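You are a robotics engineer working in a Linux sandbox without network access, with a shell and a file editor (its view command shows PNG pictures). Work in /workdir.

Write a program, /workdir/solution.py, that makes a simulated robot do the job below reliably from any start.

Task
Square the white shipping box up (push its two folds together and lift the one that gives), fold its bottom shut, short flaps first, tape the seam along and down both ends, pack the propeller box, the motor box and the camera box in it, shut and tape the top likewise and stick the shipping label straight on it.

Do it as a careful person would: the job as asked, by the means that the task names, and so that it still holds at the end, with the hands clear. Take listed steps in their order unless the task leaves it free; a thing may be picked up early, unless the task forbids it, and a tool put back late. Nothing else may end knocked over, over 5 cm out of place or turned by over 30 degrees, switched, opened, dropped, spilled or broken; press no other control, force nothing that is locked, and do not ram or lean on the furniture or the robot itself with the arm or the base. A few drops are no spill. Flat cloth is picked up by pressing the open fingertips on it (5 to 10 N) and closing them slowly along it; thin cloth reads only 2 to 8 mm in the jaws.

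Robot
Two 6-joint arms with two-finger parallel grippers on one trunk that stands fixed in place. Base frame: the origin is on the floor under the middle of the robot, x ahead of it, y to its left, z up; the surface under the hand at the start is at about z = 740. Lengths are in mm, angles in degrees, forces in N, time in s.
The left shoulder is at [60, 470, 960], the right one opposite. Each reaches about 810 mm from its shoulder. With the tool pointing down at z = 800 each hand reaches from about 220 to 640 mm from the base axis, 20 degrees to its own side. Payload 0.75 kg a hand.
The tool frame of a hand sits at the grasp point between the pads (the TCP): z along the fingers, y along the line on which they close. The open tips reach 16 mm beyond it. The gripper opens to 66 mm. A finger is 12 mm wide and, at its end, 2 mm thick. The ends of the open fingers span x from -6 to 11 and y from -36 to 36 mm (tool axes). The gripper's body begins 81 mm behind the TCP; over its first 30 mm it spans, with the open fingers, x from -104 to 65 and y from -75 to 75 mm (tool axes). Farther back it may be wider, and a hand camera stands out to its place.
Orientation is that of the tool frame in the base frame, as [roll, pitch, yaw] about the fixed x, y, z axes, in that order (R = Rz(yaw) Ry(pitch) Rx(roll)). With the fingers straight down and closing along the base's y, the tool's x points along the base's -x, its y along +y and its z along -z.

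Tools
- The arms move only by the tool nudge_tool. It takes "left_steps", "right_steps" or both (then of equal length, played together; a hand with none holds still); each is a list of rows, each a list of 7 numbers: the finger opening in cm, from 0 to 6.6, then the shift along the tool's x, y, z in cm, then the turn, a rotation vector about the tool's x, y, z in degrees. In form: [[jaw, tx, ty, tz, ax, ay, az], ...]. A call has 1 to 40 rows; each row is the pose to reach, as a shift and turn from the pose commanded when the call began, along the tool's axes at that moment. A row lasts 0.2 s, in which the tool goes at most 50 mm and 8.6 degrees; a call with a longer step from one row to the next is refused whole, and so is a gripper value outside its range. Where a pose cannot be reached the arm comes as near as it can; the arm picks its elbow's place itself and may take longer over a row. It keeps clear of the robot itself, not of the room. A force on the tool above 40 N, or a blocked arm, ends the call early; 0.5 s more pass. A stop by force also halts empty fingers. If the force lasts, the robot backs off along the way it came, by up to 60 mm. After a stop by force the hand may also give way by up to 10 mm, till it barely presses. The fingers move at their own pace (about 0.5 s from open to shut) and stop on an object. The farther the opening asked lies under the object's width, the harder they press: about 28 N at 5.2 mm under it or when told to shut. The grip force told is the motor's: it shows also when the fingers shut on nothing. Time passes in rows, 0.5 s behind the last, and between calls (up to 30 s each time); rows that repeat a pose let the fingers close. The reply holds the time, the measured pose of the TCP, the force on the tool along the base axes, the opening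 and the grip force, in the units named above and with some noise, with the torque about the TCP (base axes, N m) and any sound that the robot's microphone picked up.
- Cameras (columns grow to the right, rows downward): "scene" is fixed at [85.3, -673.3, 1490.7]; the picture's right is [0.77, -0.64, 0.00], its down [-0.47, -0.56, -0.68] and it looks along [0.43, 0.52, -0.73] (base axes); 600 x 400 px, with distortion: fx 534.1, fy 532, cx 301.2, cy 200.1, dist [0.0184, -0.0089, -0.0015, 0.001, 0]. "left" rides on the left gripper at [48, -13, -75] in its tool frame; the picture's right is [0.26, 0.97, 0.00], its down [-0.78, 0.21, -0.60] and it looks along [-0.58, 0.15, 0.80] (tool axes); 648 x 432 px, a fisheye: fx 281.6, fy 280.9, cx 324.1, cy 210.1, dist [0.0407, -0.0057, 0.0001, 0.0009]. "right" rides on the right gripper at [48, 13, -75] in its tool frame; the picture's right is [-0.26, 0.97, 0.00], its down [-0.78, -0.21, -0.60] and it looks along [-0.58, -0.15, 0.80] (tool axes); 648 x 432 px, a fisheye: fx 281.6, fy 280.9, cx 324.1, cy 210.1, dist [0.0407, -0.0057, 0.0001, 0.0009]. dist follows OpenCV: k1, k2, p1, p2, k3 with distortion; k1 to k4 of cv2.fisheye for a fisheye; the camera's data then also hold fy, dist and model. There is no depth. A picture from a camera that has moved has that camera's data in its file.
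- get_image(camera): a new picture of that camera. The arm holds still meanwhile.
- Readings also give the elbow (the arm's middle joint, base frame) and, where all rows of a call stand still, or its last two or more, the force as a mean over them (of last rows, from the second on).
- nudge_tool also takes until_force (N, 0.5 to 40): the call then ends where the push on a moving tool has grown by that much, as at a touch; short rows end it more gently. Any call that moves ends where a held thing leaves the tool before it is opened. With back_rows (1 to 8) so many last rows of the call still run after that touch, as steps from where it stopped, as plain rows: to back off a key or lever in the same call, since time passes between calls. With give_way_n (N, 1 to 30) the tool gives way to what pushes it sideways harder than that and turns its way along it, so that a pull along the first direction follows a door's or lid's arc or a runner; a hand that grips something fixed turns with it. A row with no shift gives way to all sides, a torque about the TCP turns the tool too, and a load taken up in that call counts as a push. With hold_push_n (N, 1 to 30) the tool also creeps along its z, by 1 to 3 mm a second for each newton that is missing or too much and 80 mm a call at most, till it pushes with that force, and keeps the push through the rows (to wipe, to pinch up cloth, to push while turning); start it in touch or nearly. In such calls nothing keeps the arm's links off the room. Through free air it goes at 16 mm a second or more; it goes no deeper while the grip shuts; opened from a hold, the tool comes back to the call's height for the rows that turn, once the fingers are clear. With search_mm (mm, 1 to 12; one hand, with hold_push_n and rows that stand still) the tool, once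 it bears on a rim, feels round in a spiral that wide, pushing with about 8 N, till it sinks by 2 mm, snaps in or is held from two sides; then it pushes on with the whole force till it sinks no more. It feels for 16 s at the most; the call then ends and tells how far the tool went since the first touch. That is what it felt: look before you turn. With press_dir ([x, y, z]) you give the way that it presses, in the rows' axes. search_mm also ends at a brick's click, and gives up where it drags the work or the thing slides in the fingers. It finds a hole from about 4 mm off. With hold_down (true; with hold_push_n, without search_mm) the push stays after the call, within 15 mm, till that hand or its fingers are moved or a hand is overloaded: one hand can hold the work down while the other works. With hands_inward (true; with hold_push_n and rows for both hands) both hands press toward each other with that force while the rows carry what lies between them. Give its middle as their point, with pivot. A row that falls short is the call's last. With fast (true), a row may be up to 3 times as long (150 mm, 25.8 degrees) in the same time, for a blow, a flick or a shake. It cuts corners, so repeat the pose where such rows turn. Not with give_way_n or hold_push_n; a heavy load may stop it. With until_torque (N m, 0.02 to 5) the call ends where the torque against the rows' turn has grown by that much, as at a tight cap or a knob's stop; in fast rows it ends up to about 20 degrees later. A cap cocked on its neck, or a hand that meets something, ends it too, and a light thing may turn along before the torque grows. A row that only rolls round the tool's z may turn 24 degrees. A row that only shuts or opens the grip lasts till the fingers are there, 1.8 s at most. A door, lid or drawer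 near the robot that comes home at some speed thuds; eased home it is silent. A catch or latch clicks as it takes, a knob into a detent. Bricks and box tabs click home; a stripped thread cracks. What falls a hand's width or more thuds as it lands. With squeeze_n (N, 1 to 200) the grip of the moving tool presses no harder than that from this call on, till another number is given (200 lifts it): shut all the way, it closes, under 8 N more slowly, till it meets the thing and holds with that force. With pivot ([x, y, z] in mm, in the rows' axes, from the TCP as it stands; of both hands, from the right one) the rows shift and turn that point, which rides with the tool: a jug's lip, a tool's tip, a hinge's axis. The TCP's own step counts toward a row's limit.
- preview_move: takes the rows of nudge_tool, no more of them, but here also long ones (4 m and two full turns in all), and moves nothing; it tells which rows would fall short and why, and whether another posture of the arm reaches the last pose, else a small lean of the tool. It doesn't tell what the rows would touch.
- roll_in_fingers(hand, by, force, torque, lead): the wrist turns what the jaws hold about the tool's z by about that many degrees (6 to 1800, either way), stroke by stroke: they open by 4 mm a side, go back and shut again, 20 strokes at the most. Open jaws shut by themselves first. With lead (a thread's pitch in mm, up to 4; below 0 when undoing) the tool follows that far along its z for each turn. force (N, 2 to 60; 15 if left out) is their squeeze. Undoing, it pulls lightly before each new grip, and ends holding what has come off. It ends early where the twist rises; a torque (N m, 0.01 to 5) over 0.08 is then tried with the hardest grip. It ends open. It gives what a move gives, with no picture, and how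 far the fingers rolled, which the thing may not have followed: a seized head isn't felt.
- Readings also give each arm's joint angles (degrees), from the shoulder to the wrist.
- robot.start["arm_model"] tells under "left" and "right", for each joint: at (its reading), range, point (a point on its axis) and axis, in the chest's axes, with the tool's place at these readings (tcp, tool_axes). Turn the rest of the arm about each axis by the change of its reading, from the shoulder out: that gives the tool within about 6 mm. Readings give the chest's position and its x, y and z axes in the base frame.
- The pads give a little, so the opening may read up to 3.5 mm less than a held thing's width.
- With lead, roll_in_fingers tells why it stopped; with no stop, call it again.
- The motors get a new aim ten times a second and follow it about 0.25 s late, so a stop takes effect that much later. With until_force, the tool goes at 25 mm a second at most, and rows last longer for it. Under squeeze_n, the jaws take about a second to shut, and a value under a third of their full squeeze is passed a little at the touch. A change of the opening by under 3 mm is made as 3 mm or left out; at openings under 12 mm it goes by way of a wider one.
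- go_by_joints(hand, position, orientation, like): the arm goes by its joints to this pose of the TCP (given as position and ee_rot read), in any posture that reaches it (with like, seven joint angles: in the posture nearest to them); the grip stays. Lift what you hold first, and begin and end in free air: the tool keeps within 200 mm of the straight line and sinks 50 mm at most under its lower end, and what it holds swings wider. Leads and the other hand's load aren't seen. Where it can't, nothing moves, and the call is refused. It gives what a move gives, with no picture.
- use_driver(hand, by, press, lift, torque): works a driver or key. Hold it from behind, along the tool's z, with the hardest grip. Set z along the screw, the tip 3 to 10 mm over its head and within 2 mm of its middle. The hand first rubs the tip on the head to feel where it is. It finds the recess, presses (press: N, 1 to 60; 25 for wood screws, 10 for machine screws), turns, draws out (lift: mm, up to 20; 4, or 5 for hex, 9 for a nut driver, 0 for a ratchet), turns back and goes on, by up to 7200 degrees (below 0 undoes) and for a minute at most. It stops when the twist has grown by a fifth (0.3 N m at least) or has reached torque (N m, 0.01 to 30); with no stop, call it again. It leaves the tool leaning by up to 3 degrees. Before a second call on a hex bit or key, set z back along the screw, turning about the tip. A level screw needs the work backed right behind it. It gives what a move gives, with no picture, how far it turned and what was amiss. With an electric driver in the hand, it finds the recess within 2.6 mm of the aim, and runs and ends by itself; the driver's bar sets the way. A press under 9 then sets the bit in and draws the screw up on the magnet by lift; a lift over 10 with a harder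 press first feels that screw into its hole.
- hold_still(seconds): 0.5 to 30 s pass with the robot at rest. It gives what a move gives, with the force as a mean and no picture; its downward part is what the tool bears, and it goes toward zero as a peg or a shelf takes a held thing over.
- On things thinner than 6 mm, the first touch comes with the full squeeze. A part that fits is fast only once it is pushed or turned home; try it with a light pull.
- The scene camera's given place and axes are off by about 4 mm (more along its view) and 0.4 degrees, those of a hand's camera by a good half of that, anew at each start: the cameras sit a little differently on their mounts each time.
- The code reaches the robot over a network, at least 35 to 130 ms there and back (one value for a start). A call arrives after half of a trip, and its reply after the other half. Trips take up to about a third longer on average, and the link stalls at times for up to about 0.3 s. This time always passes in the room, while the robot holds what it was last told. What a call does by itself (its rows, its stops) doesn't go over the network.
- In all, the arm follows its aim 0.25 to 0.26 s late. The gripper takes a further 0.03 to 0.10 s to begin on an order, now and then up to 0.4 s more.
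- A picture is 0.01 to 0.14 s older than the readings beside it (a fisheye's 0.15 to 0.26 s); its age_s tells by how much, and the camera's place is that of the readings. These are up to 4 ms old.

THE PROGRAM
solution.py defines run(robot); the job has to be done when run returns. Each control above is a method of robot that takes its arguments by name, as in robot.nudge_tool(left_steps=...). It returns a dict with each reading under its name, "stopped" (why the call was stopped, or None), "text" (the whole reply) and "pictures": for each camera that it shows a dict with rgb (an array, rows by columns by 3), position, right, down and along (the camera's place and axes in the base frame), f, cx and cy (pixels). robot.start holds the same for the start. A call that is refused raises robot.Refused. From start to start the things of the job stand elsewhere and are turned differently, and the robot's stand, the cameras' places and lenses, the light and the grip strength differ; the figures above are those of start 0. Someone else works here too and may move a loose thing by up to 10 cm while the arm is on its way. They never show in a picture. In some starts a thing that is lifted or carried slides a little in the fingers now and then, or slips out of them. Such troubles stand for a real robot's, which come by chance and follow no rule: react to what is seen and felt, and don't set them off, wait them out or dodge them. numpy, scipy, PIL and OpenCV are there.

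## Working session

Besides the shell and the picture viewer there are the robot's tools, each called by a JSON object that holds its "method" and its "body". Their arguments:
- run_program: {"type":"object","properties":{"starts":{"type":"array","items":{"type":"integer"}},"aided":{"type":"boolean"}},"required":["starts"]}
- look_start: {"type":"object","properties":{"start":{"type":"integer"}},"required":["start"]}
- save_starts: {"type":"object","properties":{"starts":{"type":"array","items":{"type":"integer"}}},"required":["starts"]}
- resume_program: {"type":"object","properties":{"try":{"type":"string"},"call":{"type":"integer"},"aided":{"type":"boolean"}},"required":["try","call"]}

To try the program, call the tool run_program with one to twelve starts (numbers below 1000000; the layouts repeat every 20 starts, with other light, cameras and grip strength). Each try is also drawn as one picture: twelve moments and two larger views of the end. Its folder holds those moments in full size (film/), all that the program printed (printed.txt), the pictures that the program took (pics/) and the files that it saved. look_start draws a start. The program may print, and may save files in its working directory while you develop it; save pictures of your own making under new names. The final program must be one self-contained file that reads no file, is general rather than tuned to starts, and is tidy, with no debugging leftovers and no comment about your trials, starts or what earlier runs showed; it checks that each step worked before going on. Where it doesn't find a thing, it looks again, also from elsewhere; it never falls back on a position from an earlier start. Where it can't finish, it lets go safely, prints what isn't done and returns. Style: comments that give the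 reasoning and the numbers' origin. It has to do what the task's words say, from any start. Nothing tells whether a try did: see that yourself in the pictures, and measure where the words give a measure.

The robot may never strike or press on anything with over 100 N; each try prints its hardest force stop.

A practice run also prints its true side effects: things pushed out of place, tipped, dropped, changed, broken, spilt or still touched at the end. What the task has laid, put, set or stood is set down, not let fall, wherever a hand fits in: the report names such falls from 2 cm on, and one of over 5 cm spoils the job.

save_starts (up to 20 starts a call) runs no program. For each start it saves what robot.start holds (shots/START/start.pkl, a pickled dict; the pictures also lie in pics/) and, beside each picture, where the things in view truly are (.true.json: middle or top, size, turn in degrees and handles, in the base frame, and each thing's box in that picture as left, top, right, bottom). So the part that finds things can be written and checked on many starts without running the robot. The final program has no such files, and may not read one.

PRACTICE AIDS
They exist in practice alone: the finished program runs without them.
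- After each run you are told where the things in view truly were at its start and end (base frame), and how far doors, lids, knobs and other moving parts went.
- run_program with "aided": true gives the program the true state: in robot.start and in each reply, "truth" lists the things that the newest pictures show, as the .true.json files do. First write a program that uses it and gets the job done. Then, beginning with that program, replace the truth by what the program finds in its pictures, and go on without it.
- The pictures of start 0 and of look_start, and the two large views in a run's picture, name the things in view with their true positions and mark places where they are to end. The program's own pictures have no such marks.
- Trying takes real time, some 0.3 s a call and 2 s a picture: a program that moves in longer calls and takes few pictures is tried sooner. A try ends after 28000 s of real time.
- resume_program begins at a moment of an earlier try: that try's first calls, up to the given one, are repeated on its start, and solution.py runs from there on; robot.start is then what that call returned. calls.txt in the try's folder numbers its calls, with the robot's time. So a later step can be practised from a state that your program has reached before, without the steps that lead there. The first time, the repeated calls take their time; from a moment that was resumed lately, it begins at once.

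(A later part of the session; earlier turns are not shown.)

```bash
cd /workdir; cat final/4see.py final/5things.py
```

```text
# ---------------------------------------------------------------------------------------------------------------
# Seeing. Things are convex solids of known size and colour. Their outlines are matched to the edges in the
# pictures, and one least-squares fit places the things and the cameras (and so corrects the arms' readings).

MAT, WHITE, YELLOW, RED, BLUE, ORANGE, OTHER, UNSEEN = range(8)


def project(cam, pose_cam, pts):
    """Pixels of base-frame points; NaN for those that the lens does not show."""
    p = apply(inv(pose_cam), np.atleast_2d(pts))
    k = cam["dist"]
    if cam["model"] == "fisheye":
        r = np.maximum(np.hypot(p[:, 0], p[:, 1]), 1e-9)
        t = np.arctan2(r, p[:, 2])
        t2 = t * t
        s = t * (1 + t2 * (k[0] + t2 * (k[1] + t2 * (k[2] + t2 * k[3])))) / r
        x, y = p[:, 0] * s, p[:, 1] * s
    else:
        z = np.maximum(p[:, 2], 1.0)
        a, b = np.clip(p[:, 0] / z, -1.5, 1.5), np.clip(p[:, 1] / z, -1.5, 1.5)
        r2 = a * a + b * b
        s = 1 + r2 * (k[0] + r2 * (k[1] + r2 * k[4]))
        x = a * s + 2 * k[2] * a * b + k[3] * (r2 + 2 * a * a)
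        y = b * s + k[2] * (r2 + 2 * b * b) + 2 * k[3] * a * b
    return np.column_stack([cam["f"] * x + cam["cx"], cam["fy"] * y + cam["cy"]])


def rays(cam, pose_cam, px):
    px = np.asarray(px, float).reshape(-1, 1, 2)
    K = np.array([[cam["f"], 0, cam["cx"]], [0, cam["fy"], cam["cy"]], [0, 0, 1]])
    undistort = cv2.fisheye.undistortPoints if cam["model"] == "fisheye" else cv2.undistortPoints
    n = undistort(px, K, np.asarray(cam["dist"], float)).reshape(-1, 2)
    d = np.column_stack([n, np.ones(len(n))])
    return d / np.linalg.norm(d, axis=1, keepdims=True) @ pose_cam[:3, :3].T


def told_pose(cam):
    R = np.column_stack([cam["right"], cam["down"], cam["along"]])
    u, _, vt = np.linalg.svd(R)
    return pose(cam["position"], u @ vt)


def colours(rgb):
    """Colour class of each pixel. Logarithms of channel ratios do not change with brightness."""
    level = np.log(cv2.GaussianBlur(rgb, (0, 0), 0.8).astype(np.float32) + 4)
    green = level[..., 1]
    r, b = level[..., 0] - green, level[..., 2] - green
    mat = (r + b < -0.25) & (r + b > -0.7) & (np.abs(r - b + 0.13) < 0.33)
    lit = green > 3.5
    shade = np.median(green[mat & lit]) if (mat & lit).sum() > 3000 else 4.7
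    kinds = {MAT: mat & lit,
             WHITE: (np.abs(r + b) < 0.2) & (np.abs(r - b) < 0.33) & (green > shade - 0.1),
             YELLOW: (b < -0.5) & (r < -0.27 * b) & (r > -0.2),
             ORANGE: (b < -0.47) & (r > -0.27 * b) & (r < -0.9 * b),
             RED: (r > 0.35) & (b > -0.4 * r) & (b < 0.3),
             BLUE: (b - r > 0.6) & (b > 0.22)}
    return np.select(list(kinds.values()), list(kinds), OTHER).astype(np.uint8)


class Shot:
    """A picture, and the camera's pose as a function of the unknowns. `balls` cover the robot."""

    def __init__(self, picture, carrier, unknowns, balls):
        self.lens, self.rgb, self.carrier = picture, picture["rgb"], carrier
        self.play = Unknown([0.7] * 3 + [0.12] * 3)
        self.unknowns = [*unknowns, self.play]
        height, width = self.rgb.shape[:2]
        coarse = np.mgrid[2:height:4, 2:width:4][::-1].transpose(1, 2, 0)
        T = self.frames()[0]
        sight = rays(picture, T, coarse)
        balls = balls[np.linalg.norm(balls[:, :3] - T[:3, 3], axis=1) > balls[:, 3] + 12]
        to_ball = balls[:, :3] - T[:3, 3]
        distance = np.linalg.norm(to_ball, axis=1)
        cover = np.cos(np.arcsin(balls[:, 3] / distance) + np.radians(1.5))
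        hidden = (sight @ (to_ball.T / distance) > cover).any(axis=1)
        # The fisheyes are black beyond some 63 degrees from their axis.
        hidden |= sight @ T[:3, 2] < np.cos(np.radians(61))
        self.kind = colours(self.rgb)
        self.kind[cv2.resize(hidden.reshape(coarse.shape[:2]).astype(np.uint8), (width, height), interpolation=cv2.INTER_NEAREST) > 0] = UNSEEN

    def frames(self):
        return [self.carrier() @ nudged(self.play.value)]

    def pixels(self, points):
        return project(self.lens, self.frames()[0], points)

    def kind_at(self, px):
        px = np.clip(px, -9, 9999).astype(np.float32)
        return cv2.remap(self.kind, px[..., 0], px[..., 1], cv2.INTER_NEAREST, borderValue=UNSEEN)


def outline(corners, eye):
    """The silhouette of a convex solid: its corners from the eye, and outward normals of the planes through its sides."""
    sight = corners - eye
    middle = sight.mean(axis=0)
    flat = sight @ axes_zx(middle, [0.3, 0.9, 0.1])
    flat = 1000 * flat[:, :2] / np.maximum(flat[:, 2:], 5)
    ring = sight[cv2.convexHull(flat.astype(np.float32), returnPoints=False).ravel()]
    normals = np.cross(ring, np.roll(ring, -1, axis=0))
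    normals /= np.maximum(np.linalg.norm(normals, axis=1, keepdims=True), 1e-9)
    return ring, normals * -np.sign(normals @ middle)[:, None]


def within(normals, sight):
    return (sight @ normals.T < 0).all(axis=1)


def edge_matches(shot, things, others, reach):
    """Samples the things' outlines and seeks each sample's edge up to `reach` pixels along its normal.

    Gives per thing: the solid's number, the point, its normal, and how far out the edge was seen (pixels; NaN if not).
    """
    T, f = shot.frames()[0], shot.lens["f"]
    eye = T[:3, 3]
    cones = [(thing, k, colour, *outline(corners, eye)) for thing in [*things, *others] for k, (corners, colour) in enumerate(thing.solids())]
    found = {}
    for thing in things:
        parts = []
        for owner, k, colour, ring, normals in cones:
            if owner is thing:
                side = np.roll(ring, -1, axis=0) - ring
                ends = np.cumsum(np.linalg.norm(np.cross(ring, side), axis=1) / (ring ** 2).sum(axis=1) * f)
                along = np.interp(np.arange(2.0, ends[-1], 4.0), np.r_[0, ends], np.arange(len(ends) + 1))
                i = along.astype(int)
                parts.append(np.column_stack([ring[i] + (along - i)[:, None] * side[i], normals[i], np.tile([k, colour], (len(i), 1))]))
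        sight, normal, (solid, colour) = (lambda a: (a[:, :3], a[:, 3:6], a[:, 6:].T.astype(int)))(np.vstack(parts))
        pixel = np.linalg.norm(sight, axis=1, keepdims=True) / f
        free = sight @ T[:3, 2] > 0.3 * f * pixel[:, 0]
        for out in (0.3, 4 + reach / 2):
            for cone in cones:
                free &= ~within(cone[4], sight + out * pixel * normal)
        px = project(shot.lens, T, eye + sight)
        free &= shot.kind_at(px[None])[0] != UNSEEN if len(px) else free
        if free.sum() < 3:
            continue
        sight, normal, solid, colour, pixel, px = (a[free] for a in (sight, normal, solid, colour, pixel, px))
        across = project(shot.lens, T, eye + sight + pixel * normal) - px
        steps = np.arange(-reach - 4, reach + 4.1, 0.5)
        line = (px[:, None] + across[:, None] * steps[:, None]).astype(np.float32)
        kind = shot.kind_at(line)
        inside, outside = kind == colour[:, None], (kind != colour[:, None]) & (kind != UNSEEN)
        rgb = cv2.remap(shot.rgb, line[..., 0], line[..., 1], cv2.INTER_LINEAR).astype(np.float32)
        change = np.linalg.norm(rgb[:, 10:-6] - rgb[:, 6:-10], axis=2)
        steps = steps[8:-8]
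        score = change * (inside[:, :-16] & inside[:, 3:-13] & outside[:, 16:] & outside[:, 13:-3]) * np.exp(-(steps / reach) ** 2)
        rows, j = np.arange(len(px)), np.clip(score.argmax(axis=1), 1, len(steps) - 2)
        before, peak, after = (change[rows, j + d] for d in (-1, 0, 1))
        offset = steps[j] + 0.5 * np.clip(0.5 * (before - after) / np.minimum(before - 2 * peak + after, -1e-3), -1, 1)
        good = (score.max(axis=1) > 8) & (peak >= np.maximum(before, after) - 2)
        found[thing] = (solid, eye + sight, normal, np.where(good, offset, np.nan))
    return found


def twists(owner, columns, size):
    """How the owner's frames shift and turn (about the origin) with each of the free unknowns."""
    back = np.array([inv(T) for T in owner.frames()])
    out = np.zeros((len(back), 6, size))
    for unknown in owner.unknowns:
        for k, column in enumerate(columns.get(unknown, ())):
            unknown.value[k] += 1e-3
            D = (np.array(owner.frames()) @ back - np.eye(4)) / 1e-3
            unknown.value[k] -= 1e-3
            out[:, :, column] = np.column_stack([D[:, :3, 3], D[:, 2, 1], D[:, 0, 2], D[:, 1, 0]])
    return out


def adjust(matches, free, scatter):
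    """One robust Gauss-Newton step on the `free` unknowns. `matches` holds what edge_matches gave for each shot."""
    ends = np.cumsum([len(u.value) for u in free])
    columns = {u: range(end - len(u.value), end) for u, end in zip(free, ends)}
    moves = {thing: twists(thing, columns, ends[-1]) for thing in {t for found in matches.values() for t in found}}
    J, offsets = [np.zeros((0, ends[-1]))], [np.zeros(0)]
    for shot, found in matches.items():
        eye, camera = shot.frames()[0][:3, 3], twists(shot, columns, ends[-1])
        for thing, match in found.items():
            solid, point, normal, offset = (a[np.isfinite(match[3])] for a in match)
            slope = normal * shot.lens["f"] / np.linalg.norm(point - eye, axis=1, keepdims=True)
            J.append(np.einsum("ni,nik->nk", np.hstack([slope, np.cross(point, slope)]), (moves[thing] - camera)[solid]))
            offsets.append(offset)
    J, offsets = np.vstack(J), np.concatenate(offsets)
    firm = np.concatenate([u.spread for u in free]) ** -2.0
    pull = firm * np.concatenate([u.expected - u.value for u in free])
    step = np.zeros(ends[-1])
    for soft in scatter * vec(4, 2, 1.4, 1, 1):
        weight = 1 / (soft ** 2 + (offsets - J @ step) ** 2) / 3
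        normal_matrix = J.T @ (weight[:, None] * J) + np.diag(firm)
        step = np.linalg.solve(normal_matrix, J.T @ (weight * offsets) + pull)
    doubt = np.sqrt(np.diag(np.linalg.inv(normal_matrix)))
    for u in free:
        u.value += step[columns[u]]
        u.doubt = doubt[columns[u]]


def fit(shots, things, others=(), also=(), reaches=(14, 10, 7, 5, 3, 3)):
    """Fits the things (and the unknowns in `also`) to the shots; each then has the share of its outline that was met."""
    free = [u for thing in things for u in thing.unknowns] + [shot.play for shot in shots] + list(also)
    for reach in reaches:
        matches = {shot: edge_matches(shot, things, others, reach) for shot in shots}
        adjust(matches, free, max(0.5, reach / 7))
    for thing in things:
        offsets = np.concatenate([found[thing][3] for found in matches.values() if thing in found] + [np.full(10, np.nan)])
        thing.met = np.mean(np.abs(np.nan_to_num(offsets, nan=9)) < 1.5)


def seek(shots, thing, x_range, y_range, turns, cell=4.0):
    """Puts the thing where its cross-sections have its colour in all shots and their surroundings have not."""
    thing.where.value[:3] = 0
    solids = thing.solids()
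    rim = int(max(np.linalg.norm(corners[:, :2], axis=1).max() for corners, _ in solids) / cell) + 7
    xs, ys = (np.arange(low - rim * cell, high + rim * cell, cell) for low, high in (x_range, y_range))
    scores = np.zeros((len(turns), len(xs), len(ys)), np.float32)
    for z, colour in thing.levels:
        grid = np.stack([*np.meshgrid(xs, ys, indexing="ij"), np.full(scores.shape[1:], z)], axis=2).reshape(-1, 3)
        votes, voters = np.full(scores.shape[1:], 0.1, np.float32), np.full(scores.shape[1:], 0.3, np.float32)
        for shot in shots:
            kind = shot.kind_at(shot.pixels(grid).reshape(len(xs), len(ys), 2))
            votes += kind == colour
            voters += kind != UNSEEN
        section = []
        for corners in (corners for corners, c in solids if c == colour):
            height = corners[:, 2] - z
            section += [p for p, h in zip(corners, height) if abs(h) < 7]
            section += [a + (b - a) * ha / (ha - hb) for a, ha in zip(corners, height) for b, hb in zip(corners, height) if ha < 0 < hb]
        for k, turn in enumerate(turns):
            ring = cv2.convexHull(np.round(16 * ((np.array(section) @ rz(turn).T)[:, 1::-1] / cell + rim)).astype(np.int32))
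            body = cv2.fillConvexPoly(np.zeros((2 * rim + 1,) * 2, np.uint8), ring, 1, shift=4)
            around = cv2.dilate(body, np.ones((9, 9), np.uint8)) - body
            inner = body - cv2.erode(body, np.ones((13, 13), np.uint8))
            scores[k] += cv2.filter2D((votes / voters) ** 2, -1, inner / inner.sum() - around / around.sum())
    scores = scores[:, rim:-rim, rim:-rim] / len(thing.levels)
    k, i, j = np.unravel_index(scores.argmax(), scores.shape)
    thing.where.expect([xs[i + rim], ys[j + rim], turns[k], *thing.where.value[3:]])
    return scores.max()


def blobs(shot, thing):
    """Sight lines (camera axes) to patches on the mat that have the thing's colour and about its size."""
    (corners, colour), T = thing.shapes[0], shot.frames()[0]
    patch = cv2.morphologyEx((shot.kind == colour).astype(np.uint8), cv2.MORPH_CLOSE, np.ones((5, 5), np.uint8))
    found = []
    for contour in cv2.findContours(patch, cv2.RETR_EXTERNAL, cv2.CHAIN_APPROX_SIMPLE)[0]:
        moments = cv2.moments(cv2.convexHull(contour))
        if moments["m00"] < 100:
            continue
        px = vec(moments["m10"], moments["m01"]) / moments["m00"]
        sight = rays(shot.lens, T, px)[0]
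        distance = (thing.height - T[2, 3]) / min(sight[2], -0.05)
        ring = contour[:, 0] - px
        around = shot.kind_at((px + ring * (1 + 5 / np.linalg.norm(ring + 1e-3, axis=1, keepdims=True)))[None])
        area = moments["m00"] * (distance / shot.lens["f"]) ** 2 / np.prod(np.ptp(corners, axis=0)[:2])
        if np.mean(around == MAT) > 0.6 and 0.5 < area < 2.5 and distance < 1100:
            found.append((sight @ T[:3, :3], T[:3, 3] + distance * sight))
    return found


def rough_fit(shots, goods, unknowns):
    """A first correction of the readings, which may be 8 degrees off, from the middles of the coloured boxes."""
    seen = {(shot, thing): blobs(shot, thing) for shot in shots for thing in goods}
    for thing in goods:
        spots = np.array([spot[:2] for shot in shots for _, spot in seen[shot, thing]]).reshape(-1, 2)
        spots = spots[(np.abs(spots - [400, 150]) < [300, 350]).all(axis=1)]
        if len(spots):
            support = np.exp(-np.linalg.norm(spots[:, None] - spots, axis=2) ** 2 / 60 ** 2).sum(axis=1)
            thing.where.expect([*spots[support.argmax()], 0])
    for gate in (80, 50, 30, 20, 12):
        matches = {shot: {} for shot in shots}
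        for (shot, thing), patches in seen.items():
            T, middle = shot.frames()[0], thing.frame()[:3, 3]
            axes = axes_zx(middle - T[:3, 3], T[:3, 0])
            for sight, _ in patches:
                offset = shot.lens["f"] * (T[:3, :3] @ sight) @ axes[:, :2]
                if np.linalg.norm(offset) < gate:
                    matches[shot][thing] = (np.zeros(2, int), np.array([middle, middle]), axes[:, :2].T, offset)
        adjust(matches, [thing.where for thing in goods] + unknowns, gate / 10)


# ---------------------------------------------------------------------------------------------------------------
# The things of the job. Their sizes were measured in the pictures.


def cuboid(size, centre=(0, 0, 0)):
    return np.array(list(itertools.product((-0.5, 0.5), repeat=3))) * size + centre


class Thing:
    """A rigid thing, on the table (`where` holds x, y and its turn) or in a hand (`slip` is how it has slid there).

    `shapes` are its coloured solids, `own_blocks` the room that it takes, `levels` the heights and colours by which it is
    sought, within `region` and `turns`.
    """

    mass, middle, tip, width = 0.05, np.zeros(3), np.zeros(3), 0.0

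    def __init__(self, name):
        self.name, self.holder, self.in_hand, self.met = name, None, None, 0.0
        # Jaws fix a thing along their own y; it slides across that and turns about it.
        self.where, self.slip = Unknown([60, 60, 30]), Unknown([6, 1.5, 6, 2, 8, 2])

    @property
    def unknowns(self):
        return [self.slip if self.holder else self.where]

    def frame(self):
        if self.holder:
            return self.holder.pose @ nudged(self.slip.value) @ self.in_hand
        x, y, turn = self.where.value[:3]
        return pose([x, y, self.height], rz(turn))

    def frames(self):
        return [self.frame()] * len(self.shapes)

    def solids(self):
        return [(apply(T, corners), colour) for T, (corners, colour) in zip(self.frames(), self.shapes)]

    def blocks(self):
        return [(self.frame() @ T, half) for T, half in self.own_blocks]

    def at(self, *where):
        """A copy that stands elsewhere, for planning."""
        other = copy.copy(self)
        other.holder, other.where = None, Unknown(self.where.spread, [*where, *self.where.value[len(where):]])
        return other

    def taken_by(self, arm):
        self.in_hand = inv(arm.pose) @ self.frame()
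        self.slip.expect(0)
        self.holder, arm.held = arm, self

    def set_free(self):
        T = self.frame()
        self.where.expect([*T[:2, 3], heading(T[:, 0])])
        self.holder.held = self.holder = None


class Ware(Thing):
    """One of the three small boxes."""

    region, turns = ((160, 700), (-250, 450)), np.arange(-90, 90, 5)

    def __init__(self, name, size, colour):
        super().__init__(name)
        self.size, self.width, self.height = vec(*size), size[1], TABLE + size[2] / 2
        self.shapes, self.own_blocks = [(cuboid(size), colour)], [block([0, 0, 0], size)]
        self.levels = [(TABLE + size[2] - 8, colour)]


class Gun(Thing):
    """The tape gun as it lies: x from the handle to the head, z across the roll. Its tip is the roller's axis."""

    mass, middle, tip, width = 0.45, vec(22, -3, 0), vec(137.5, -52, 0), 21.0
    height, levels = TABLE + 29, [(TABLE + 50, ORANGE), (TABLE + 40, BLUE)]
    region, turns = ((250, 680), (-750, -300)), np.arange(-45, 61, 4)
    shapes = [(np.array([rz(a) @ [54, 0, z] for a in range(0, 360, 15) for z in (-24, 24)]) + [35, 7, 0], ORANGE),
              (np.vstack([cuboid(size, [-89, -17, 0]) for size in ([127, 21, 26], [123, 11, 36])]), BLUE)]
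    own_blocks = [block([35, 7, 0], [108, 56, 56], rz(a)) for a in (0, 60, 120)] + [
        block([-89, -17, 0], [127, 22, 36]), block([113, -35, 0], [85, 28, 56], rz(-35)), block([-25, 0, -26], [50, 50, 6])]


class Label(Thing):
    """The label on its feeder: x points from its free end, which overhangs by 24 mm, to the end that sticks."""

    mass, height, levels = 0.0, TABLE + 75, [(TABLE + 75, WHITE)]
    region, turns = ((330, 750), (-80, 360)), np.arange(-60, 61, 4)
    shapes, own_blocks = [(cuboid([114, 76, 0.2]), WHITE)], [block([0, 0, 0], [114, 76, 4])]


class Feeder(Thing):
    height, shapes, own_blocks = TABLE + 37.5, [], [block([26, 0, 0], [118, 120, 75])]


class Leaflet(Thing):
    """It stands like a roof, with the ridge along y."""

    height, levels = TABLE, [(TABLE + 5, WHITE), (TABLE + 60, WHITE)]
    region, turns = ((560, 920), (-420, 60)), np.arange(-30, 31, 3)
    shapes = [(np.array([[x, y, z] for y in (-210, 210) for x, z in ((-96.5, 0), (96.5, 0), (0, 265))]), WHITE)]
    own_blocks = [block([side * 43.5, 0, 131], [10, 420, 282], ry(-side * 20)) for side in (1, -1)]


LONG, SHORT, CARD, FLAP = 220.0, 150.0, 3.5, 75.0    # inside
LONG_HINGE, SHORT_HINGE = 50.5, 46.5                 # from the walls' middle: the short flaps fold under the long ones
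HINGES = (SHORT_HINGE, SHORT_HINGE, LONG_HINGE, LONG_HINGE)


class Box(Thing):
    """The shipping box. Its y runs along the long walls, its z along the tube, toward the flaps that are worked on.

    `where` also holds the corner angle (0 flat, 90 square), `flaps` the angles (0 upright, 90 shut) of those flaps at
    +y, -y, +x and -x. It lies on the long wall at -x, stands on its open top flaps, or stands on its shut bottom.
    """

    region, turns = ((200, 600), (-330, 60)), np.arange(-45, 46, 3)
    shapes = [(part, WHITE) for length, hinge in zip((SHORT, SHORT, LONG, LONG), HINGES) for part in (
        cuboid([CARD, length, 2 * hinge], [CARD / 2, 0, 0]), *[cuboid([CARD, length - 6, FLAP], [0, 0, FLAP / 2])] * 2)]

    def __init__(self):
        super().__init__("shipping box")
        self.where, self.flaps = Unknown([60, 60, 30, 10], [0, 0, 0, 2]), Unknown([3] * 4)
        self.stance = "lying"

    @property
    def unknowns(self):
        return [self.where] if self.stance == "lying" else [self.where, self.flaps]

    @property
    def height(self):
        return TABLE + {"lying": CARD, "on flaps": LONG_HINGE + FLAP, "on bottom": LONG_HINGE + CARD / 2}[self.stance]

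    @property
    def levels(self):
        return [(self.height + dz, WHITE) for dz in ((3 + SHORT / 2 * sin(self.corner - 2),) if self.stance == "lying" else (-40, 40))]

    @property
    def corner(self):
        return self.where.value[3]

    def ground(self):
        """On the table, under the middle of the tube or, while it lies, of the wall that it lies on."""
        x, y, turn = self.where.value[:3]
        return pose([x, y, TABLE], rz(turn))

    def frame(self):
        T = shifted(self.ground(), (self.height - TABLE) * Z)
        return T @ pose(R=ry(-90)) @ pose(rz(self.corner) @ (-SHORT / 2 * Y)) if self.stance == "lying" else T

    def rim(self):
        """Level with the hinges of the long flaps; shut, these lie with half their thickness above it."""
        return self.frame() @ pose(LONG_HINGE * Z)

    def frames(self):
        middle, across = self.frame(), rz(self.corner) @ -Y
        walls = [pose(LONG / 2 * Y, rz(self.corner)), pose(-LONG / 2 * Y, rz(self.corner + 180)),
                 pose(SHORT / 2 * across), pose(-SHORT / 2 * across, rz(180))]
        below = rx(180) @ ry(-90 * (self.stance == "on bottom"))
        return [middle @ wall @ part for wall, hinge, angle in zip(walls, HINGES, self.flaps.value) for part in (
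            np.eye(4), pose([CARD / 2, 0, hinge], ry(-angle)), pose([CARD / 2, 0, -hinge], below))]

    def blocks(self):
        return [(T @ pose(corners.mean(axis=0)), np.ptp(corners, axis=0) / 2) for T, (corners, _) in zip(self.frames(), self.shapes)]

    def balls(self):
        return np.vstack([moved(T, balls) for T, balls in zip(self.frames(), PANEL_BALLS)])

    def at(self, *where, stance=None, flaps=None):
        other = super().at(*where)
        other.stance = stance or self.stance
        other.flaps = Unknown(self.flaps.spread, self.flaps.value if flaps is None else flaps)
        return other


PANEL_BALLS = [fill([block(corners.mean(axis=0), np.ptp(corners, axis=0))]) for corners, _ in Box.shapes]
```

```bash
cd /workdir; cat src/acts0.py src/acts1.py src/acts2.py src/dev2.py
```

```text
def both(f, *a): return dict(left=f(1, *a), right=f(-1, *a))
def boxblocks(b, F, top): b.things['box'] = [(F @ pose([0, 0, (top+740)/2]), vec(80, 115, (top-740)/2))]
def crease_short(b, F, zt, gap_=31):
    def P(s, h, z): return F @ tipx([20, s*(110-h+33), zt-4+z], lean(0, 12), -X)
    def arc(s, A, r=52): return [P(s, r*np.sin(np.radians(a))-np.interp(a, [0, 60, 90], [20, 8, 6]), r*np.cos(np.radians(a))+3.5*np.sin(np.radians(a))) for a in A]
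    b.left.jaw = b.right.jaw = 66
    for h, s in zip(HANDS, (1, -1)): b.travel(h, P(s, -32, 100))
    b.move(**both(P, -32, 55)); b.move(**both(arc, np.arange(0, 91, 7.5)))
    h = 33+gap_/2-3.5; b.move(**both(P, h, -38), step=8); b.grip(gap_, gap_); b.box('pinch'); b.grip(66, 66); b.move(**both(P, h, 100), step=15); b.box('rest')
def fold_long(b, F, zt, a0=0):
    def S(s, a, r=60, out=0):   # s=+1: left hand on the +x flap
        a_ = np.radians(a); off = np.interp(a, [0, 60, 90], [8, 6, 3.5]) + out
        p = vec(s*(75 - r*np.sin(a_) + off*np.cos(a_)), 0, zt + r*np.cos(a_) + off*np.sin(a_))
        az = 215 if s > 0 else 35
        return F @ tipx(p, lean(az, np.interp(a, [0, 90], [42, 52])), -rz(az) @ X, 0)
    def Fo(s, a): return F[:3, :3] @ (np.interp(a, [0, 30, 90], [0, 7, 9]) * vec(-s*np.cos(np.radians(a)), 0, -np.sin(np.radians(a))))
    b.left.jaw = b.right.jaw = 0
    for h, s in zip(HANDS, (1, -1)): b.travel(h, S(s, 0, 66, out=22))
    b.move(**both(S, 0, 60, 3))
    for top in (20, 55, 92):
        A = np.linspace(a0, top, 7); b.move(left=[S(1, a) for a in A], right=[S(-1, a) for a in A], push={'left': Fo(1, top), 'right': Fo(-1, top)}); b.box(top); a0 = top
        print('clear', b.clearance('left', b.left.q, None, ['box']))
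    A = np.arange(90, 19, -10); b.move(left=[S(1, a) for a in A], right=[S(-1, a) for a in A]); b.box('rest')
def hold_flaps(b, F, zt):
    K = lambda z: F @ tipx([0, 85, zt+z], lean(-90, 38), Y, -2)
    b.left.jaw = 62; b.travel('left', K(85)); b.move(left=K(62)); b.settle('left'); b.move(left=K(25), step=8, push={'left': -14*Z}); b.box('half')
    b.left.jaw = 40; b.move(left=K(3.5), step=5, push={'left': -20*Z}); b.box('held'); b.say('left')
def fetch_gun(b, H):
    b.right.jaw = 38; b.travel('right', down([400, -570, 930], 5)); b.look('right'); P = rollerframe(b.truth['blue tape gun']) @ H
    b.travel('right', shifted(P, [0, 0, 70])); b.settle('right'); b.move(right=P, step=10, keep_trim=True); b.settle('right'); b.grip(right=0)
    holdgun(b, H); b.move(right=shifted(P, [0, 0, 100]), step=12); inhand(b, H, 'right')
def put_gun(b, H, centre=(421, -575, 769), yaw=7):
    P = rollerframe(dict(centre=centre, yaw=yaw)) @ H
    b.travel('right', shifted(P, [0, 0, 70])); b.settle('right'); b.move(right=shifted(P, [0, 0, 8]), step=12, keep_trim=True)
    b.right.load = None; b.move(right=P, step=3, keep_trim=True); b.grip(right=40); b.held['right'] = np.zeros((0, 4)); b.right.tip = np.zeros(3)
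    b.move(right=shifted(P, [0, 0, 70]), step=12); b.things['gun'] = [block([419, -566, 769], 10, [307, 125, 58])]
def flip(b, F0, F1, h0=86, force=15):
    S0, S1 = F0 @ pose([0, 0, 920-h0]), F1 @ pose([0, 0, 740+h0])
    mid = pose([315, 15, 995], blend(S0, S1, 0.5)[:3, :3])
    def hands(S, roll, tilt, ln, out=0):
        t = np.radians(tilt); z = vec(-np.cos(t), 0, -np.sin(t))
        L = S @ pose(R=rot(X, roll)) @ tipx([78.5+out+5.5*abs(np.sin(t)), 0, 0], z, vec(-np.sin(t), 0, np.cos(t)))
        d = lean(-30, ln); return L, S @ tipx([-78.5-out-3, 0, 0], d, -Z)
    def go(rows, f=force, **kw):
        P = [hands(*r) for r in rows]; a = rows[-1][0][:3, 0]
        return b.move(left=[p[0] for p in P], right=[p[1] for p in P], push={'left': -f*a, 'right': f*a}, **kw)
    def tell(tag): b.box(tag); b.say('left'); b.say('right')
    b.left.jaw, b.right.jaw = 66, 0; b.left.tip = b.right.tip = vec(3.5, 0, 16); t0, t1, sg = 50, 35, -1
    for h, T in zip(HANDS, hands(S0, 0, t0, 45, 25)): b.travel(h, T)
    b.settle(*HANDS); go([(S0, 0, t0, 45, 0)], 0, step=5, keep_trim=True); go([(S0, 0, t0, 45, 0)]*3, keep_trim=True); tell('squeezed')
    def way(S, u): return shifted(blend(S, mid, u*u), [0, 0, (u-u*u)*(mid[2, 3]-S[2, 3])])
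    for U in ([0.15], np.linspace(0.15, 1, 7)[1:]):
        go([(way(S0, u), 0, t0*(1-u*u), 45+15*u) for u in U], step=10, turn=4); tell('up')
        if not DRY and b.truth['box inside']['top'][2] < 915: raise SystemExit
    go([(mid, sg*r, 0, 60) for r in np.arange(6, 91, 6)]); tell('90')
    go([(mid, sg*r, 0, 60) for r in np.arange(96, 181, 6)]); tell('180')
    go([(way(S1, u), sg*180, -t1*(1-u*u), 45+15*u) for u in np.linspace(1, 0.12, 7)], step=15, turn=4); tell('near')
    go([(shifted(S1, [0, 0, -3]), sg*180, -t1, 45)], step=4); tell('down')
    go([(shifted(S1, [0, 0, -3]), sg*180, -t1, 45)]*3, 0); go([(S1, sg*180, -t1, 45, 25)], 0, step=6); b.box('free')
def upright(b):
    b.look(); t = b.truth['box inside']; psi = wrap(t['yaw']+90-48, 180)+48; print(b.n, 'upright', t['top'], psi); return pose([*t['top'][:2], 0], rz(psi))
def flare(b, F, top=68, zt=844.5):
    def P(s, x, z): return F @ tipx([s*(x+33), 0, zt+z], lean(-90*s, 12), s*Y)
    def arc(s, A, r=55): return [P(s, 75+r*np.sin(np.radians(a))-np.interp(a, [0, 60, 90], [0, 1, 0]), r*np.cos(np.radians(a))) for a in A]
    b.left.jaw = b.right.jaw = 66; b.left.tip = b.right.tip = vec(3.5, 0, 16)
    for h, s in zip(HANDS, (1, -1)): b.travel(h, P(s, 60, 98))
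    b.move(**both(P, 60, 55), step=12); b.move(**both(P, 72, 55), step=6)
    f = lambda s, a: F[:3, :3] @ (8*vec(s*np.cos(np.radians(a)), 0, -np.sin(np.radians(a))))
    b.move(**both(arc, np.linspace(0, top/2, 6)), push=both(f, top/2), wait=0); b.move(**both(arc, np.linspace(top/2, top, 6)[1:]), push=both(f, top)); b.box('flared')
    b.move(**both(arc, np.linspace(top, 15, 6))); b.move(**both(P, 85, 98)); b.box('rest')
GOODS = {'propeller box': (140, 44, 30), 'motor box': (52, 52, 40), 'camera box': (70, 48, 34)}
def pack(b, F, name, h, sx, centre, off, roll=0, t=22):
    size = GOODS[name]; arm = b.arms[h]; arm.jaw = 66; arm.tip = np.zeros(3)
    Hh = pose([off, 0, size[2]/2-3], axes_zx(lean(0, t), -X))      # tool in the object's frame
    for again in (0, 1):
        b.look(h if again else 'scene'); x = b.truth.get(name) or KNOWN_GOODS[name]
        cands = [pose(x['centre'], rz(x['yaw']+k)) @ Hh for k in ((0, 90, 180, 270) if name == 'motor box' else (0, 180))]
        P = max(cands, key=lambda T: min((arm.joints_at(T)-Q_MIN).min(), (Q_MAX-arm.joints_at(T)).min()))
        b.travel(h, shifted(P, [0, 0, 60]))
    b.settle(h); b.move(**{h: P}, step=10, keep_trim=True); b.settle(h); b.grip(**{h: 0}); b.say(h, 'gripped'); b.move(**{h: shifted(P, [0, 0, 70])}, step=15)
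    b.held[h] = np.array([[*apply(inv(Hh), [d, 0, 0]), 32] for d in np.linspace(-size[0]/2+20, size[0]/2-20, 4)])
    Q = lambda z: F @ pose([centre[0], np.interp(z, [120, 180], [centre[1], 24]), 747+size[2]/2+z], rot(X, -roll) @ rz(0 if sx > 0 else 180)) @ Hh
    b.travel(h, Q(180)); b.settle(h); b.move(**{h: [Q(120), Q(100)]}, step=12, keep_trim=True); b.settle(h); b.box('half'); b.look(h)
    b.move(**{h: Q(3+22*abs(np.sin(np.radians(roll))))}, step=8, keep_trim=True); b.say(h, 'down'); b.box('down'); print('   ', b.truth.get(name, {}).get('centre'))
    b.grip(**{h: size[1]+10}); b.held[h] = np.zeros((0, 4)); b.move(**{h: [Q(120), Q(180)]}, step=15, keep_trim=True); b.box('out'); b.look(h)
    if name in b.truth: print('   in box', apply(inv(F), b.truth[name]['centre']), b.truth[name]['yaw'], b.truth[name].get('tilt'))
KNOWN_GOODS = {'propeller box': dict(centre=[400, 288, 755], yaw=-90), 'motor box': dict(centre=[270, 201, 760], yaw=-90, name='motor box'), 'camera box': dict(centre=[270, 289, 757], yaw=0)}
def carry(b, F0, F1, z=885):
    def P(s, F, dz=0): return F @ pose([0, s*111.7, z+dz], axes_zx(lean(0, 0 if s > 0 else 20), -X))
    b.left.jaw = b.right.jaw = 40
    for h, s in zip(HANDS, (1, -1)): b.travel(h, P(s, F0, 60))
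    b.settle(*HANDS); b.move(**both(P, F0), step=12, keep_trim=True); b.grip(0, 0); b.move(**both(P, F0, 12), step=6, keep_trim=True)
    b.move(**both(lambda s: [P(s, blend(F0, F1, u), 12) for u in np.linspace(0, 1, 8)[1:]]), keep_trim=True); b.move(**both(P, F1, -1), step=4, keep_trim=True); b.grip(30, 30); b.move(**both(P, F1, 60), step=15)
def fold_long(b, F, zt, a0=0):
    def S(s, a, r=60, out=0):   # s=+1: left hand on the +x flap
        a_ = np.radians(a); off = np.interp(a, [-35, 0, 60, 90], [11, 8, 6, 3.5]) + out
        p = vec(s*(75 - r*np.sin(a_) + off*np.cos(a_)), 0, zt + r*np.cos(a_) + off*np.sin(a_))
        az = 215 if s > 0 else 35
        return F @ tipx(p, lean(az, np.interp(a, [-35, 0, 90], [52, 42, 52])), -rz(az) @ X, 0)
    def Fo(s, a): return F[:3, :3] @ (np.interp(a, [-30, 0, 30, 90], [0, 4, 7, 9]) * vec(-s*np.cos(np.radians(a)), 0, -np.sin(np.radians(a))))
    b.left.jaw = b.right.jaw = 0; b.left.tip = b.right.tip = vec(3.5, 0, 16)
    for h, s in zip(HANDS, (1, -1)): b.travel(h, S(s, a0, 62, out=24))
    b.move(**both(S, a0, 60, 3))
    for top in (20, 55, 92):
        A = np.linspace(a0, top, 7); b.move(left=[S(1, a) for a in A], right=[S(-1, a) for a in A], push={'left': Fo(1, top), 'right': Fo(-1, top)}); b.box(top); a0 = top
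    A = np.arange(90, 19, -10); b.move(left=[S(1, a) for a in A], right=[S(-1, a) for a in A]); b.box('rest')
def tape(b, F, zt, H0):
    R = F[:3, :3]; b.right.tip = inv(H0)[:3, 3]
    def G(y, z, pitch, x=0): return F @ gunpose([x, y, zt+z], 90, -pitch) @ H0
    def rep(tag):
        b.box(tag); N = inv(F) @ b.right.pose @ inv(H0); print('      grip', N[:3, 3]-[0, 0, zt], near(b, 'right'))
    b.travel('right', G(-150, -55, -10)); b.settle('right'); b.move(right=G(-133, -55, -10), step=5, keep_trim=True); rep('near')
    P = {'right': R @ vec(0, 7, 0)}; b.move(right=[G(-122, -55, -10)]*3, push=P, keep_trim=True); rep('press')
    b.move(right=G(-122, 0, -5), step=5, push={'right': R @ vec(0, 7, 3)}, keep_trim=True); rep('up')
    for a in (30, 60, 90):
        n = vec(0, -np.cos(np.radians(a)), np.sin(np.radians(a))); p = vec(0, -112, 1.5) + 12*n
        b.move(right=G(p[1], p[2], -5+a/4), step=4, turn=3, push={'right': R @ (-6*n + 3*np.cross(n, X))}, keep_trim=True, wait=0)
    rep('corner'); P = {'right': R @ vec(0, 3, -6)}
    b.move(right=G(-65, 14, 22), step=5, turn=3, push=P, keep_trim=True); rep('top'); b.mark('top')
    b.move(left=shifted(b.left.goal, [0, 0, 25]), step=8); b.left.jaw = 30
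    K2 = lambda z: F @ tipx([62, -10, zt+z], lean(180, 48), X, -2)
    b.travel('left', K2(40)); b.move(left=K2(3.5), step=8, push={'left': -20*Z})
    b.move(right=G(106, 14, 60), step=6, turn=3, push=P, keep_trim=True); rep('edge')
    for a in (30, 60, 90):
        n = vec(0, np.sin(np.radians(a)), np.cos(np.radians(a))); p = vec(0, 112, 1.5) + 12*n
        b.move(right=G(p[1], p[2], 60), step=4, turn=3, push={'right': R @ (-6*n + 3*np.cross(n, X))}, wait=0, keep_trim=True)
    b.move(right=G(122, -55, 60), step=5, push={'right': R @ vec(0, -7, -3)}, keep_trim=True); rep('down')
    b.move(right=G(145, -55, 50), step=6); b.move(right=G(165, 40, 35), step=10); rep('snap')
    b.move(left=shifted(b.left.goal, [0, 0, 60]), step=12)
def slide(b, F0, F1, force=10, z=812):
    def hands(F, out=0, dz=0):
        return {h: F @ tipx([0, s*(113.5+out+4.5), z+dz], lean(-90*s, 35), Z) for h, s in zip(HANDS, (1, -1))}
    def go(Fs, f, out=0, dz=0, **kw):
        P = [hands(F, out, dz) for F in Fs]; a = Fs[-1][:3, 1]
        return b.move(left=[p['left'] for p in P], right=[p['right'] for p in P], push={'left': -f*a, 'right': f*a}, keep_trim=True, **kw)
    b.left.jaw, b.right.jaw = 66, 66; b.left.tip = b.right.tip = vec(3.5, 0, 16)
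    for h, T in hands(F0, 20).items(): b.travel(h, T)
    b.settle(*HANDS); go([F0], 0, step=5); go([F0]*3, force); go([F0], force, 0, 8, step=5); b.box('lifted')
    go([blend(F0, F1, u) for u in np.linspace(0, 1, 8)[1:]], force, 0, 8, step=15); go([F1], force, 0, -3, step=4); go([F1]*3, 0); go([F1], 0, 20, step=6); b.box('moved')
def lab(b, tag, cam='scene'):
    b.look(cam); t = b.truth.get('shipping label'); print(b.n, tag, t and {k: v for k, v in t.items() if k not in ('name', 'size')}, 'tip', apply(b.left.pose, [3.5, 0, 16]), b.left.opening)


import pickle
_out = open('out.txt', 'w')
_print = print
def print(*a):
    _print(*a, file=_out, flush=True)
np.set_printoptions(precision=1, suppress=True, linewidth=200)
KNOWN={10: {'left': [1.66,-0.51,0.55,-5.38,-1.62,-1.7, -3.3,3.7,-0.3], 'right': [0.15,-0.3,0.6,-0.6,0.73,1.5, 5.2,0.9,0]}}
class Count:
    def __init__(s, r): s.r = r; s.start = r.start; s.n = 0; s.Refused = r.Refused
    def __getattr__(s, k):
        f = getattr(s.r, k)
        def g(**kw):
            s.n += 1; r = f(**kw)
            extra = [l for l in r.get('text', '').split('\n') if l and not l.startswith(('t:', 'left_', 'right_', 'chest', 'left joints', 'right joints', 'stopped in')) and 'stops so far' not in l] if k != 'get_image' else []
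            if r.get('stopped') or extra: print('call', s.n, 'STOP', (r.get('stopped') or '')[:110], [e[:140] for e in extra])
            return r
        return g
class Dev(Mover):
    def __init__(s, robot, cal=KNOWN[10], state=None):
        super().__init__(Count(robot)); s.log = []; s.truth = {}; s.things.update(leaflet=leaflet_blocks(pose([774, -245, 740], rz(0))), feeder=[block([541, 85, 778], 0, [130, 125, 76])], gun=[block([419, -566, 769], 10, [307, 125, 58])])
        for h, a in s.arms.items():
            a.zero, a.base = np.array(cal[h][:6]), np.array(cal[h][6:9])
        if state is None: s.take_over(*HANDS)
        else:
            for h, d in pickle.load(open('/workdir/runs/%s/state%d.pkl' % state, 'rb')).items(): s.arms[h].__dict__.update(d)
            s.robot.n = state[1]
    @property
    def n(s): return s.robot.n
    def mark(s, tag=''):
        pickle.dump({h: a.__dict__ for h, a in s.arms.items()}, open('state%d.pkl' % s.n, 'wb')); print('MARK', s.n, tag)
    def follow(s, rows, **kw):
        for h, R in rows.items():
            a = s.arms[h]; q0 = a.q
            for q in R:
                if (q < Q_MIN-3).any() or (q > Q_MAX+2).any() or np.abs(q-q0).max() > 30: print('WARN', s.n, h, q0.round(), q.round(), a.pose_at(q)[:3, 3].round()); break
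                q0 = q
        return super().follow(rows, **kw)
    def look(s, c='scene'):
        r = s.robot.get_image(camera=c); p = r['pictures'][c]; T = told_pose(p)
        if c != 'scene': T = s.arms[c].pose @ inv(s.arms[c].told) @ T
        s.truth = {x['name'].replace('white shipping ', ''): x for x in r.get('truth') or []}
        s.log.append(dict(n=s.n, cam=c, pic={k: v for k, v in p.items() if k != 'rgb'}, truth=s.truth, camT=T, q={h: a.q for h, a in s.arms.items()}, true={h: a.pose for h, a in s.arms.items()}))
        p['T'] = T; return p
    def save(s): pickle.dump(s.log, open('log.pkl', 'wb'))
    def say(s, h, tag=''):
        r = s.reply; a = s.arms[h]; T = a.pose
        print(s.n, tag, h[0], 'p', T[:3, 3], 'err', T[:3, 3]-a.goal[:3, 3], logr(T[:3,:3]@a.goal[:3,:3].T), 'F', np.round(r.get(h+'_mean force', r[h+'_force'])), 'gap', a.opening)
    def box(s, tag='', cam='scene'):
        s.look(cam); t = s.truth; b = t.get('box', {})
        print(s.n, tag, 'BOX', b.get('centre'), b.get('yaw'), 'tilt', b.get('tilt'), 'in', t.get('box inside',{}).get('top'), ' '.join(''.join(w[0] for w in k.split()[1:3]).upper()+'=%.0f'%v['now'] for k, v in sorted(t.items()) if 'now' in v))
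MOUNT = {'left': pose([48, -13, -75], axes_zx([-0.58, 0.15, 0.80], [0.26, 0.97, 0])),
         'right': pose([48, 13, -75], axes_zx([-0.58, -0.15, 0.80], [-0.26, 0.97, 0]))}
def down(p, yaw=0, tilt=0): return pose(p, rz(yaw) @ ry(180 - tilt))
def tool(p, z, x): return pose(p, axes_zx(z, x))
def lean(az, t): return rz(az) @ vec(np.sin(np.radians(t)), 0, -np.cos(np.radians(t)))
def tipx(p, z, x, xo=3.5, yo=0):
    R = axes_zx(z, x); return pose(np.asarray(p, float) - R @ [xo, yo, 16], R)
def view(h, eye, tgt, dn=-Z, off=-14):
    eye = np.array(eye, float); z = unit(np.array(tgt, float) - eye)
    return pose(eye, axes_zx(z, np.cross(dn, z)) @ rot(X, off)) @ inv(MOUNT[h])
def pickplace(b, h, x, to, yaw2):
    b.arms[h].jaw = 66
    for dz in (130, 50):
        yaw = wrap(x['yaw'], 180 if x['name'] != 'motor box' else 90)
        if yaw < -80 and h == 'left': yaw += 180
        P = down(np.array(x['centre'])+[0,0,4], yaw); Q = down([*to, P[2,3]], yaw2)
        b.move(**{h: shifted(P,[0,0,dz])}); b.look(h); x = b.truth.get(x['name'], x)
    b.move(**{h: P}, step=10); b.grip(**{h: 0}); b.say(h)
    b.move(**{h: [shifted(P,[0,0,90]), shifted(Q,[0,0,90]), shifted(Q,[0,0,15])]}); b.move(**{h: Q}, step=5); b.grip(**{h: 66}); b.move(**{h: shifted(Q,[0,0,120])})
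def ang(b):
    t = b.truth; return next((t[k]['now'] for k in ('box left wall', 'box right wall') if k in t), None)
def gunpose(p, az, phi):
    """roller centre at p, travel azimuth az, the surface below at angle phi in the gun"""
    t = rz(az) @ X
    return pose(p, np.column_stack([-Z, -t, np.cross(Z, t)]) @ rz(-phi))
GR = pose([-176, 34.5, -9], axes_zx(-Z, -X))   # tool in roller frame
def standing(b, cam='scene'):
    """centre, yaw of the long walls (direction B->A), corner angle of the box standing upside down"""
    b.look(cam); t = b.truth; th = ang(b)
    print(b.n, {k[4:]: v['centre'] for k, v in t.items() if k.endswith('wall') or k == 'box'}, t.get('box', {}).get('yaw'), t.get('box', {}).get('tilt'))
    return t
def state(b, cam='scene'):
    """box frame (origin on the table; y along the long walls toward the left wall) and corner angle, from the truth"""
    b.look(cam); t = b.truth; th = ang(b); W = {k[4:] or 'front wall': np.array(v['centre'], float) for k, v in t.items() if k.endswith('wall') or k == 'box'}
    return W, th
def frame(b, cam='scene'):
    W, th = state(b, cam); t = b.truth
    if 'box' in t: R = rz(t['box']['yaw']+90); c = W['front wall'] + R @ (75*rz(th) @ -Y + 1.75*X + 3*Y)
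    else: R = rz(np.degrees(np.arctan2(*(W['left wall']-W['right wall'])[[1, 0]]))-90); c = (W['left wall']+W['right wall'])/2
    print(b.n, 'frame', c, round(np.degrees(np.arctan2(R[1,0], R[0,0])), 1), th)
    return pose([c[0], c[1], 0], R), th
def rollerframe(g): return pose(g['centre'], rz(g['yaw'])) @ pose([137, -51, 0])
GUN_BALLS = np.array([[*apply(inv(GR), p), r] for p, r in [((-102+28*np.cos(a), 58+28*np.sin(a), 0), 36) for a in np.arange(0, 6.2, 1.05)] + [((0, 0, 12), 18), ((0, 0, -12), 18), ((-25, 15, 0), 32), ((-60, 20, 0), 30), ((-270, 34, 0), 20), ((-240, 34, 0), 20), ((-210, 34, 0), 20), ((-140, 34, 0), 20)]])
def holdgun(b): b.right.load = (0.45, apply(inv(GR), [-105, 45, 0])); b.held['right'] = GUN_BALLS; b.things.pop('gun', None)
def gunrep(b, tag, cam='scene'):
    b.box(tag, cam); g = b.truth.get('blue tape gun'); I = inv(b.right.pose)
    if g: print('   gun', g['centre'], g['yaw'], g.get('tilt'), 'in tool', apply(I, g['centre']), 'nominal', apply(inv(GR), [-137, 51, 0]), 'handle', apply(I, g['handles'][0]))
    for k, v in b.truth.items():
        if 'tape' in k and 'gun' not in k: print(v)
def grasp(x, z, tau, flip=True):
    """tool in the roller frame; TCP at truth-frame (x, z), fingers leaning toward the head by tau"""
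    return pose([x-137, 34.0, z], axes_zx(lean(0, tau), X if flip else -X))
def inhand(b, H0, cam='scene', tag=''):
    """tool in the roller frame, from the truth's centre and handle"""
    b.look(cam); g = b.truth['blue tape gun']; I = inv(b.right.pose); c, hd = apply(I, g['centre']), apply(I, g['handles'][0])
    R0 = H0[:3, :3].T; n0 = R0 @ unit([93.4, 17.3, 0]); n = unit(c-hd); w = np.cross(n0, n); R = rotv(np.degrees(w*np.arcsin(np.linalg.norm(w))/max(np.linalg.norm(w), 1e-9))) @ R0
    T = pose(c, R) @ pose([137, -51, 0]); D = H0 @ T; print(b.n, tag, 'roller off', D[:3, 3], 'turn', logr(D[:3, :3]), 'tcp', apply(inv(pose(c, R)), [0, 0, 0]), 'gap', b.right.opening, b.reply['right_grip_force'])
    return inv(T)
def holdgun(b, H): 
    b.right.load = (0.45, apply(inv(H), [-115, 48, 0])); B = GUN_BALLS.copy(); B[:, :3] = apply(inv(H) @ GR, B[:, :3]); b.held['right'] = B; b.things.pop('gun', None)
DRY = False
def near(b, h, without=('box',)):
    B = b.balls(h, b.arms[h].q); m = HANDS[h == 'left']; O = b.balls(m, b.arms[m].q); out = []
    for name, g in b.things.items():
        if name not in without:
            d = ball_gaps(B, g); k = d.argmin()
            if d[k] < 25: out.append('%s:%.0f(b%d)' % (name, d[k], k))
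    d = np.linalg.norm(B[:, None, :3]-O[None, :, :3], axis=2)-B[:, 3:]-O[:, 3]; i, j = np.unravel_index(d.argmin(), d.shape)
    if d.min() < 40: out.append('mate:%.0f(b%d/b%d)' % (d.min(), i, j))
    return ' '.join(out)
def preview(b, h, poses):
    a = b.arms[h]; rows = []
    for T in poses:
        D = inv(a.cmd) @ fk(h, a.joints_at(T)); rows.append([a.jaw/10, *(D[:3, 3]/10).tolist(), *logr(D[:3, :3]).tolist()])
    r = b.robot.r.preview_move(**{h+'_steps': rows}); b.robot.n += 1; return r['text'] if isinstance(r, dict) else r
```

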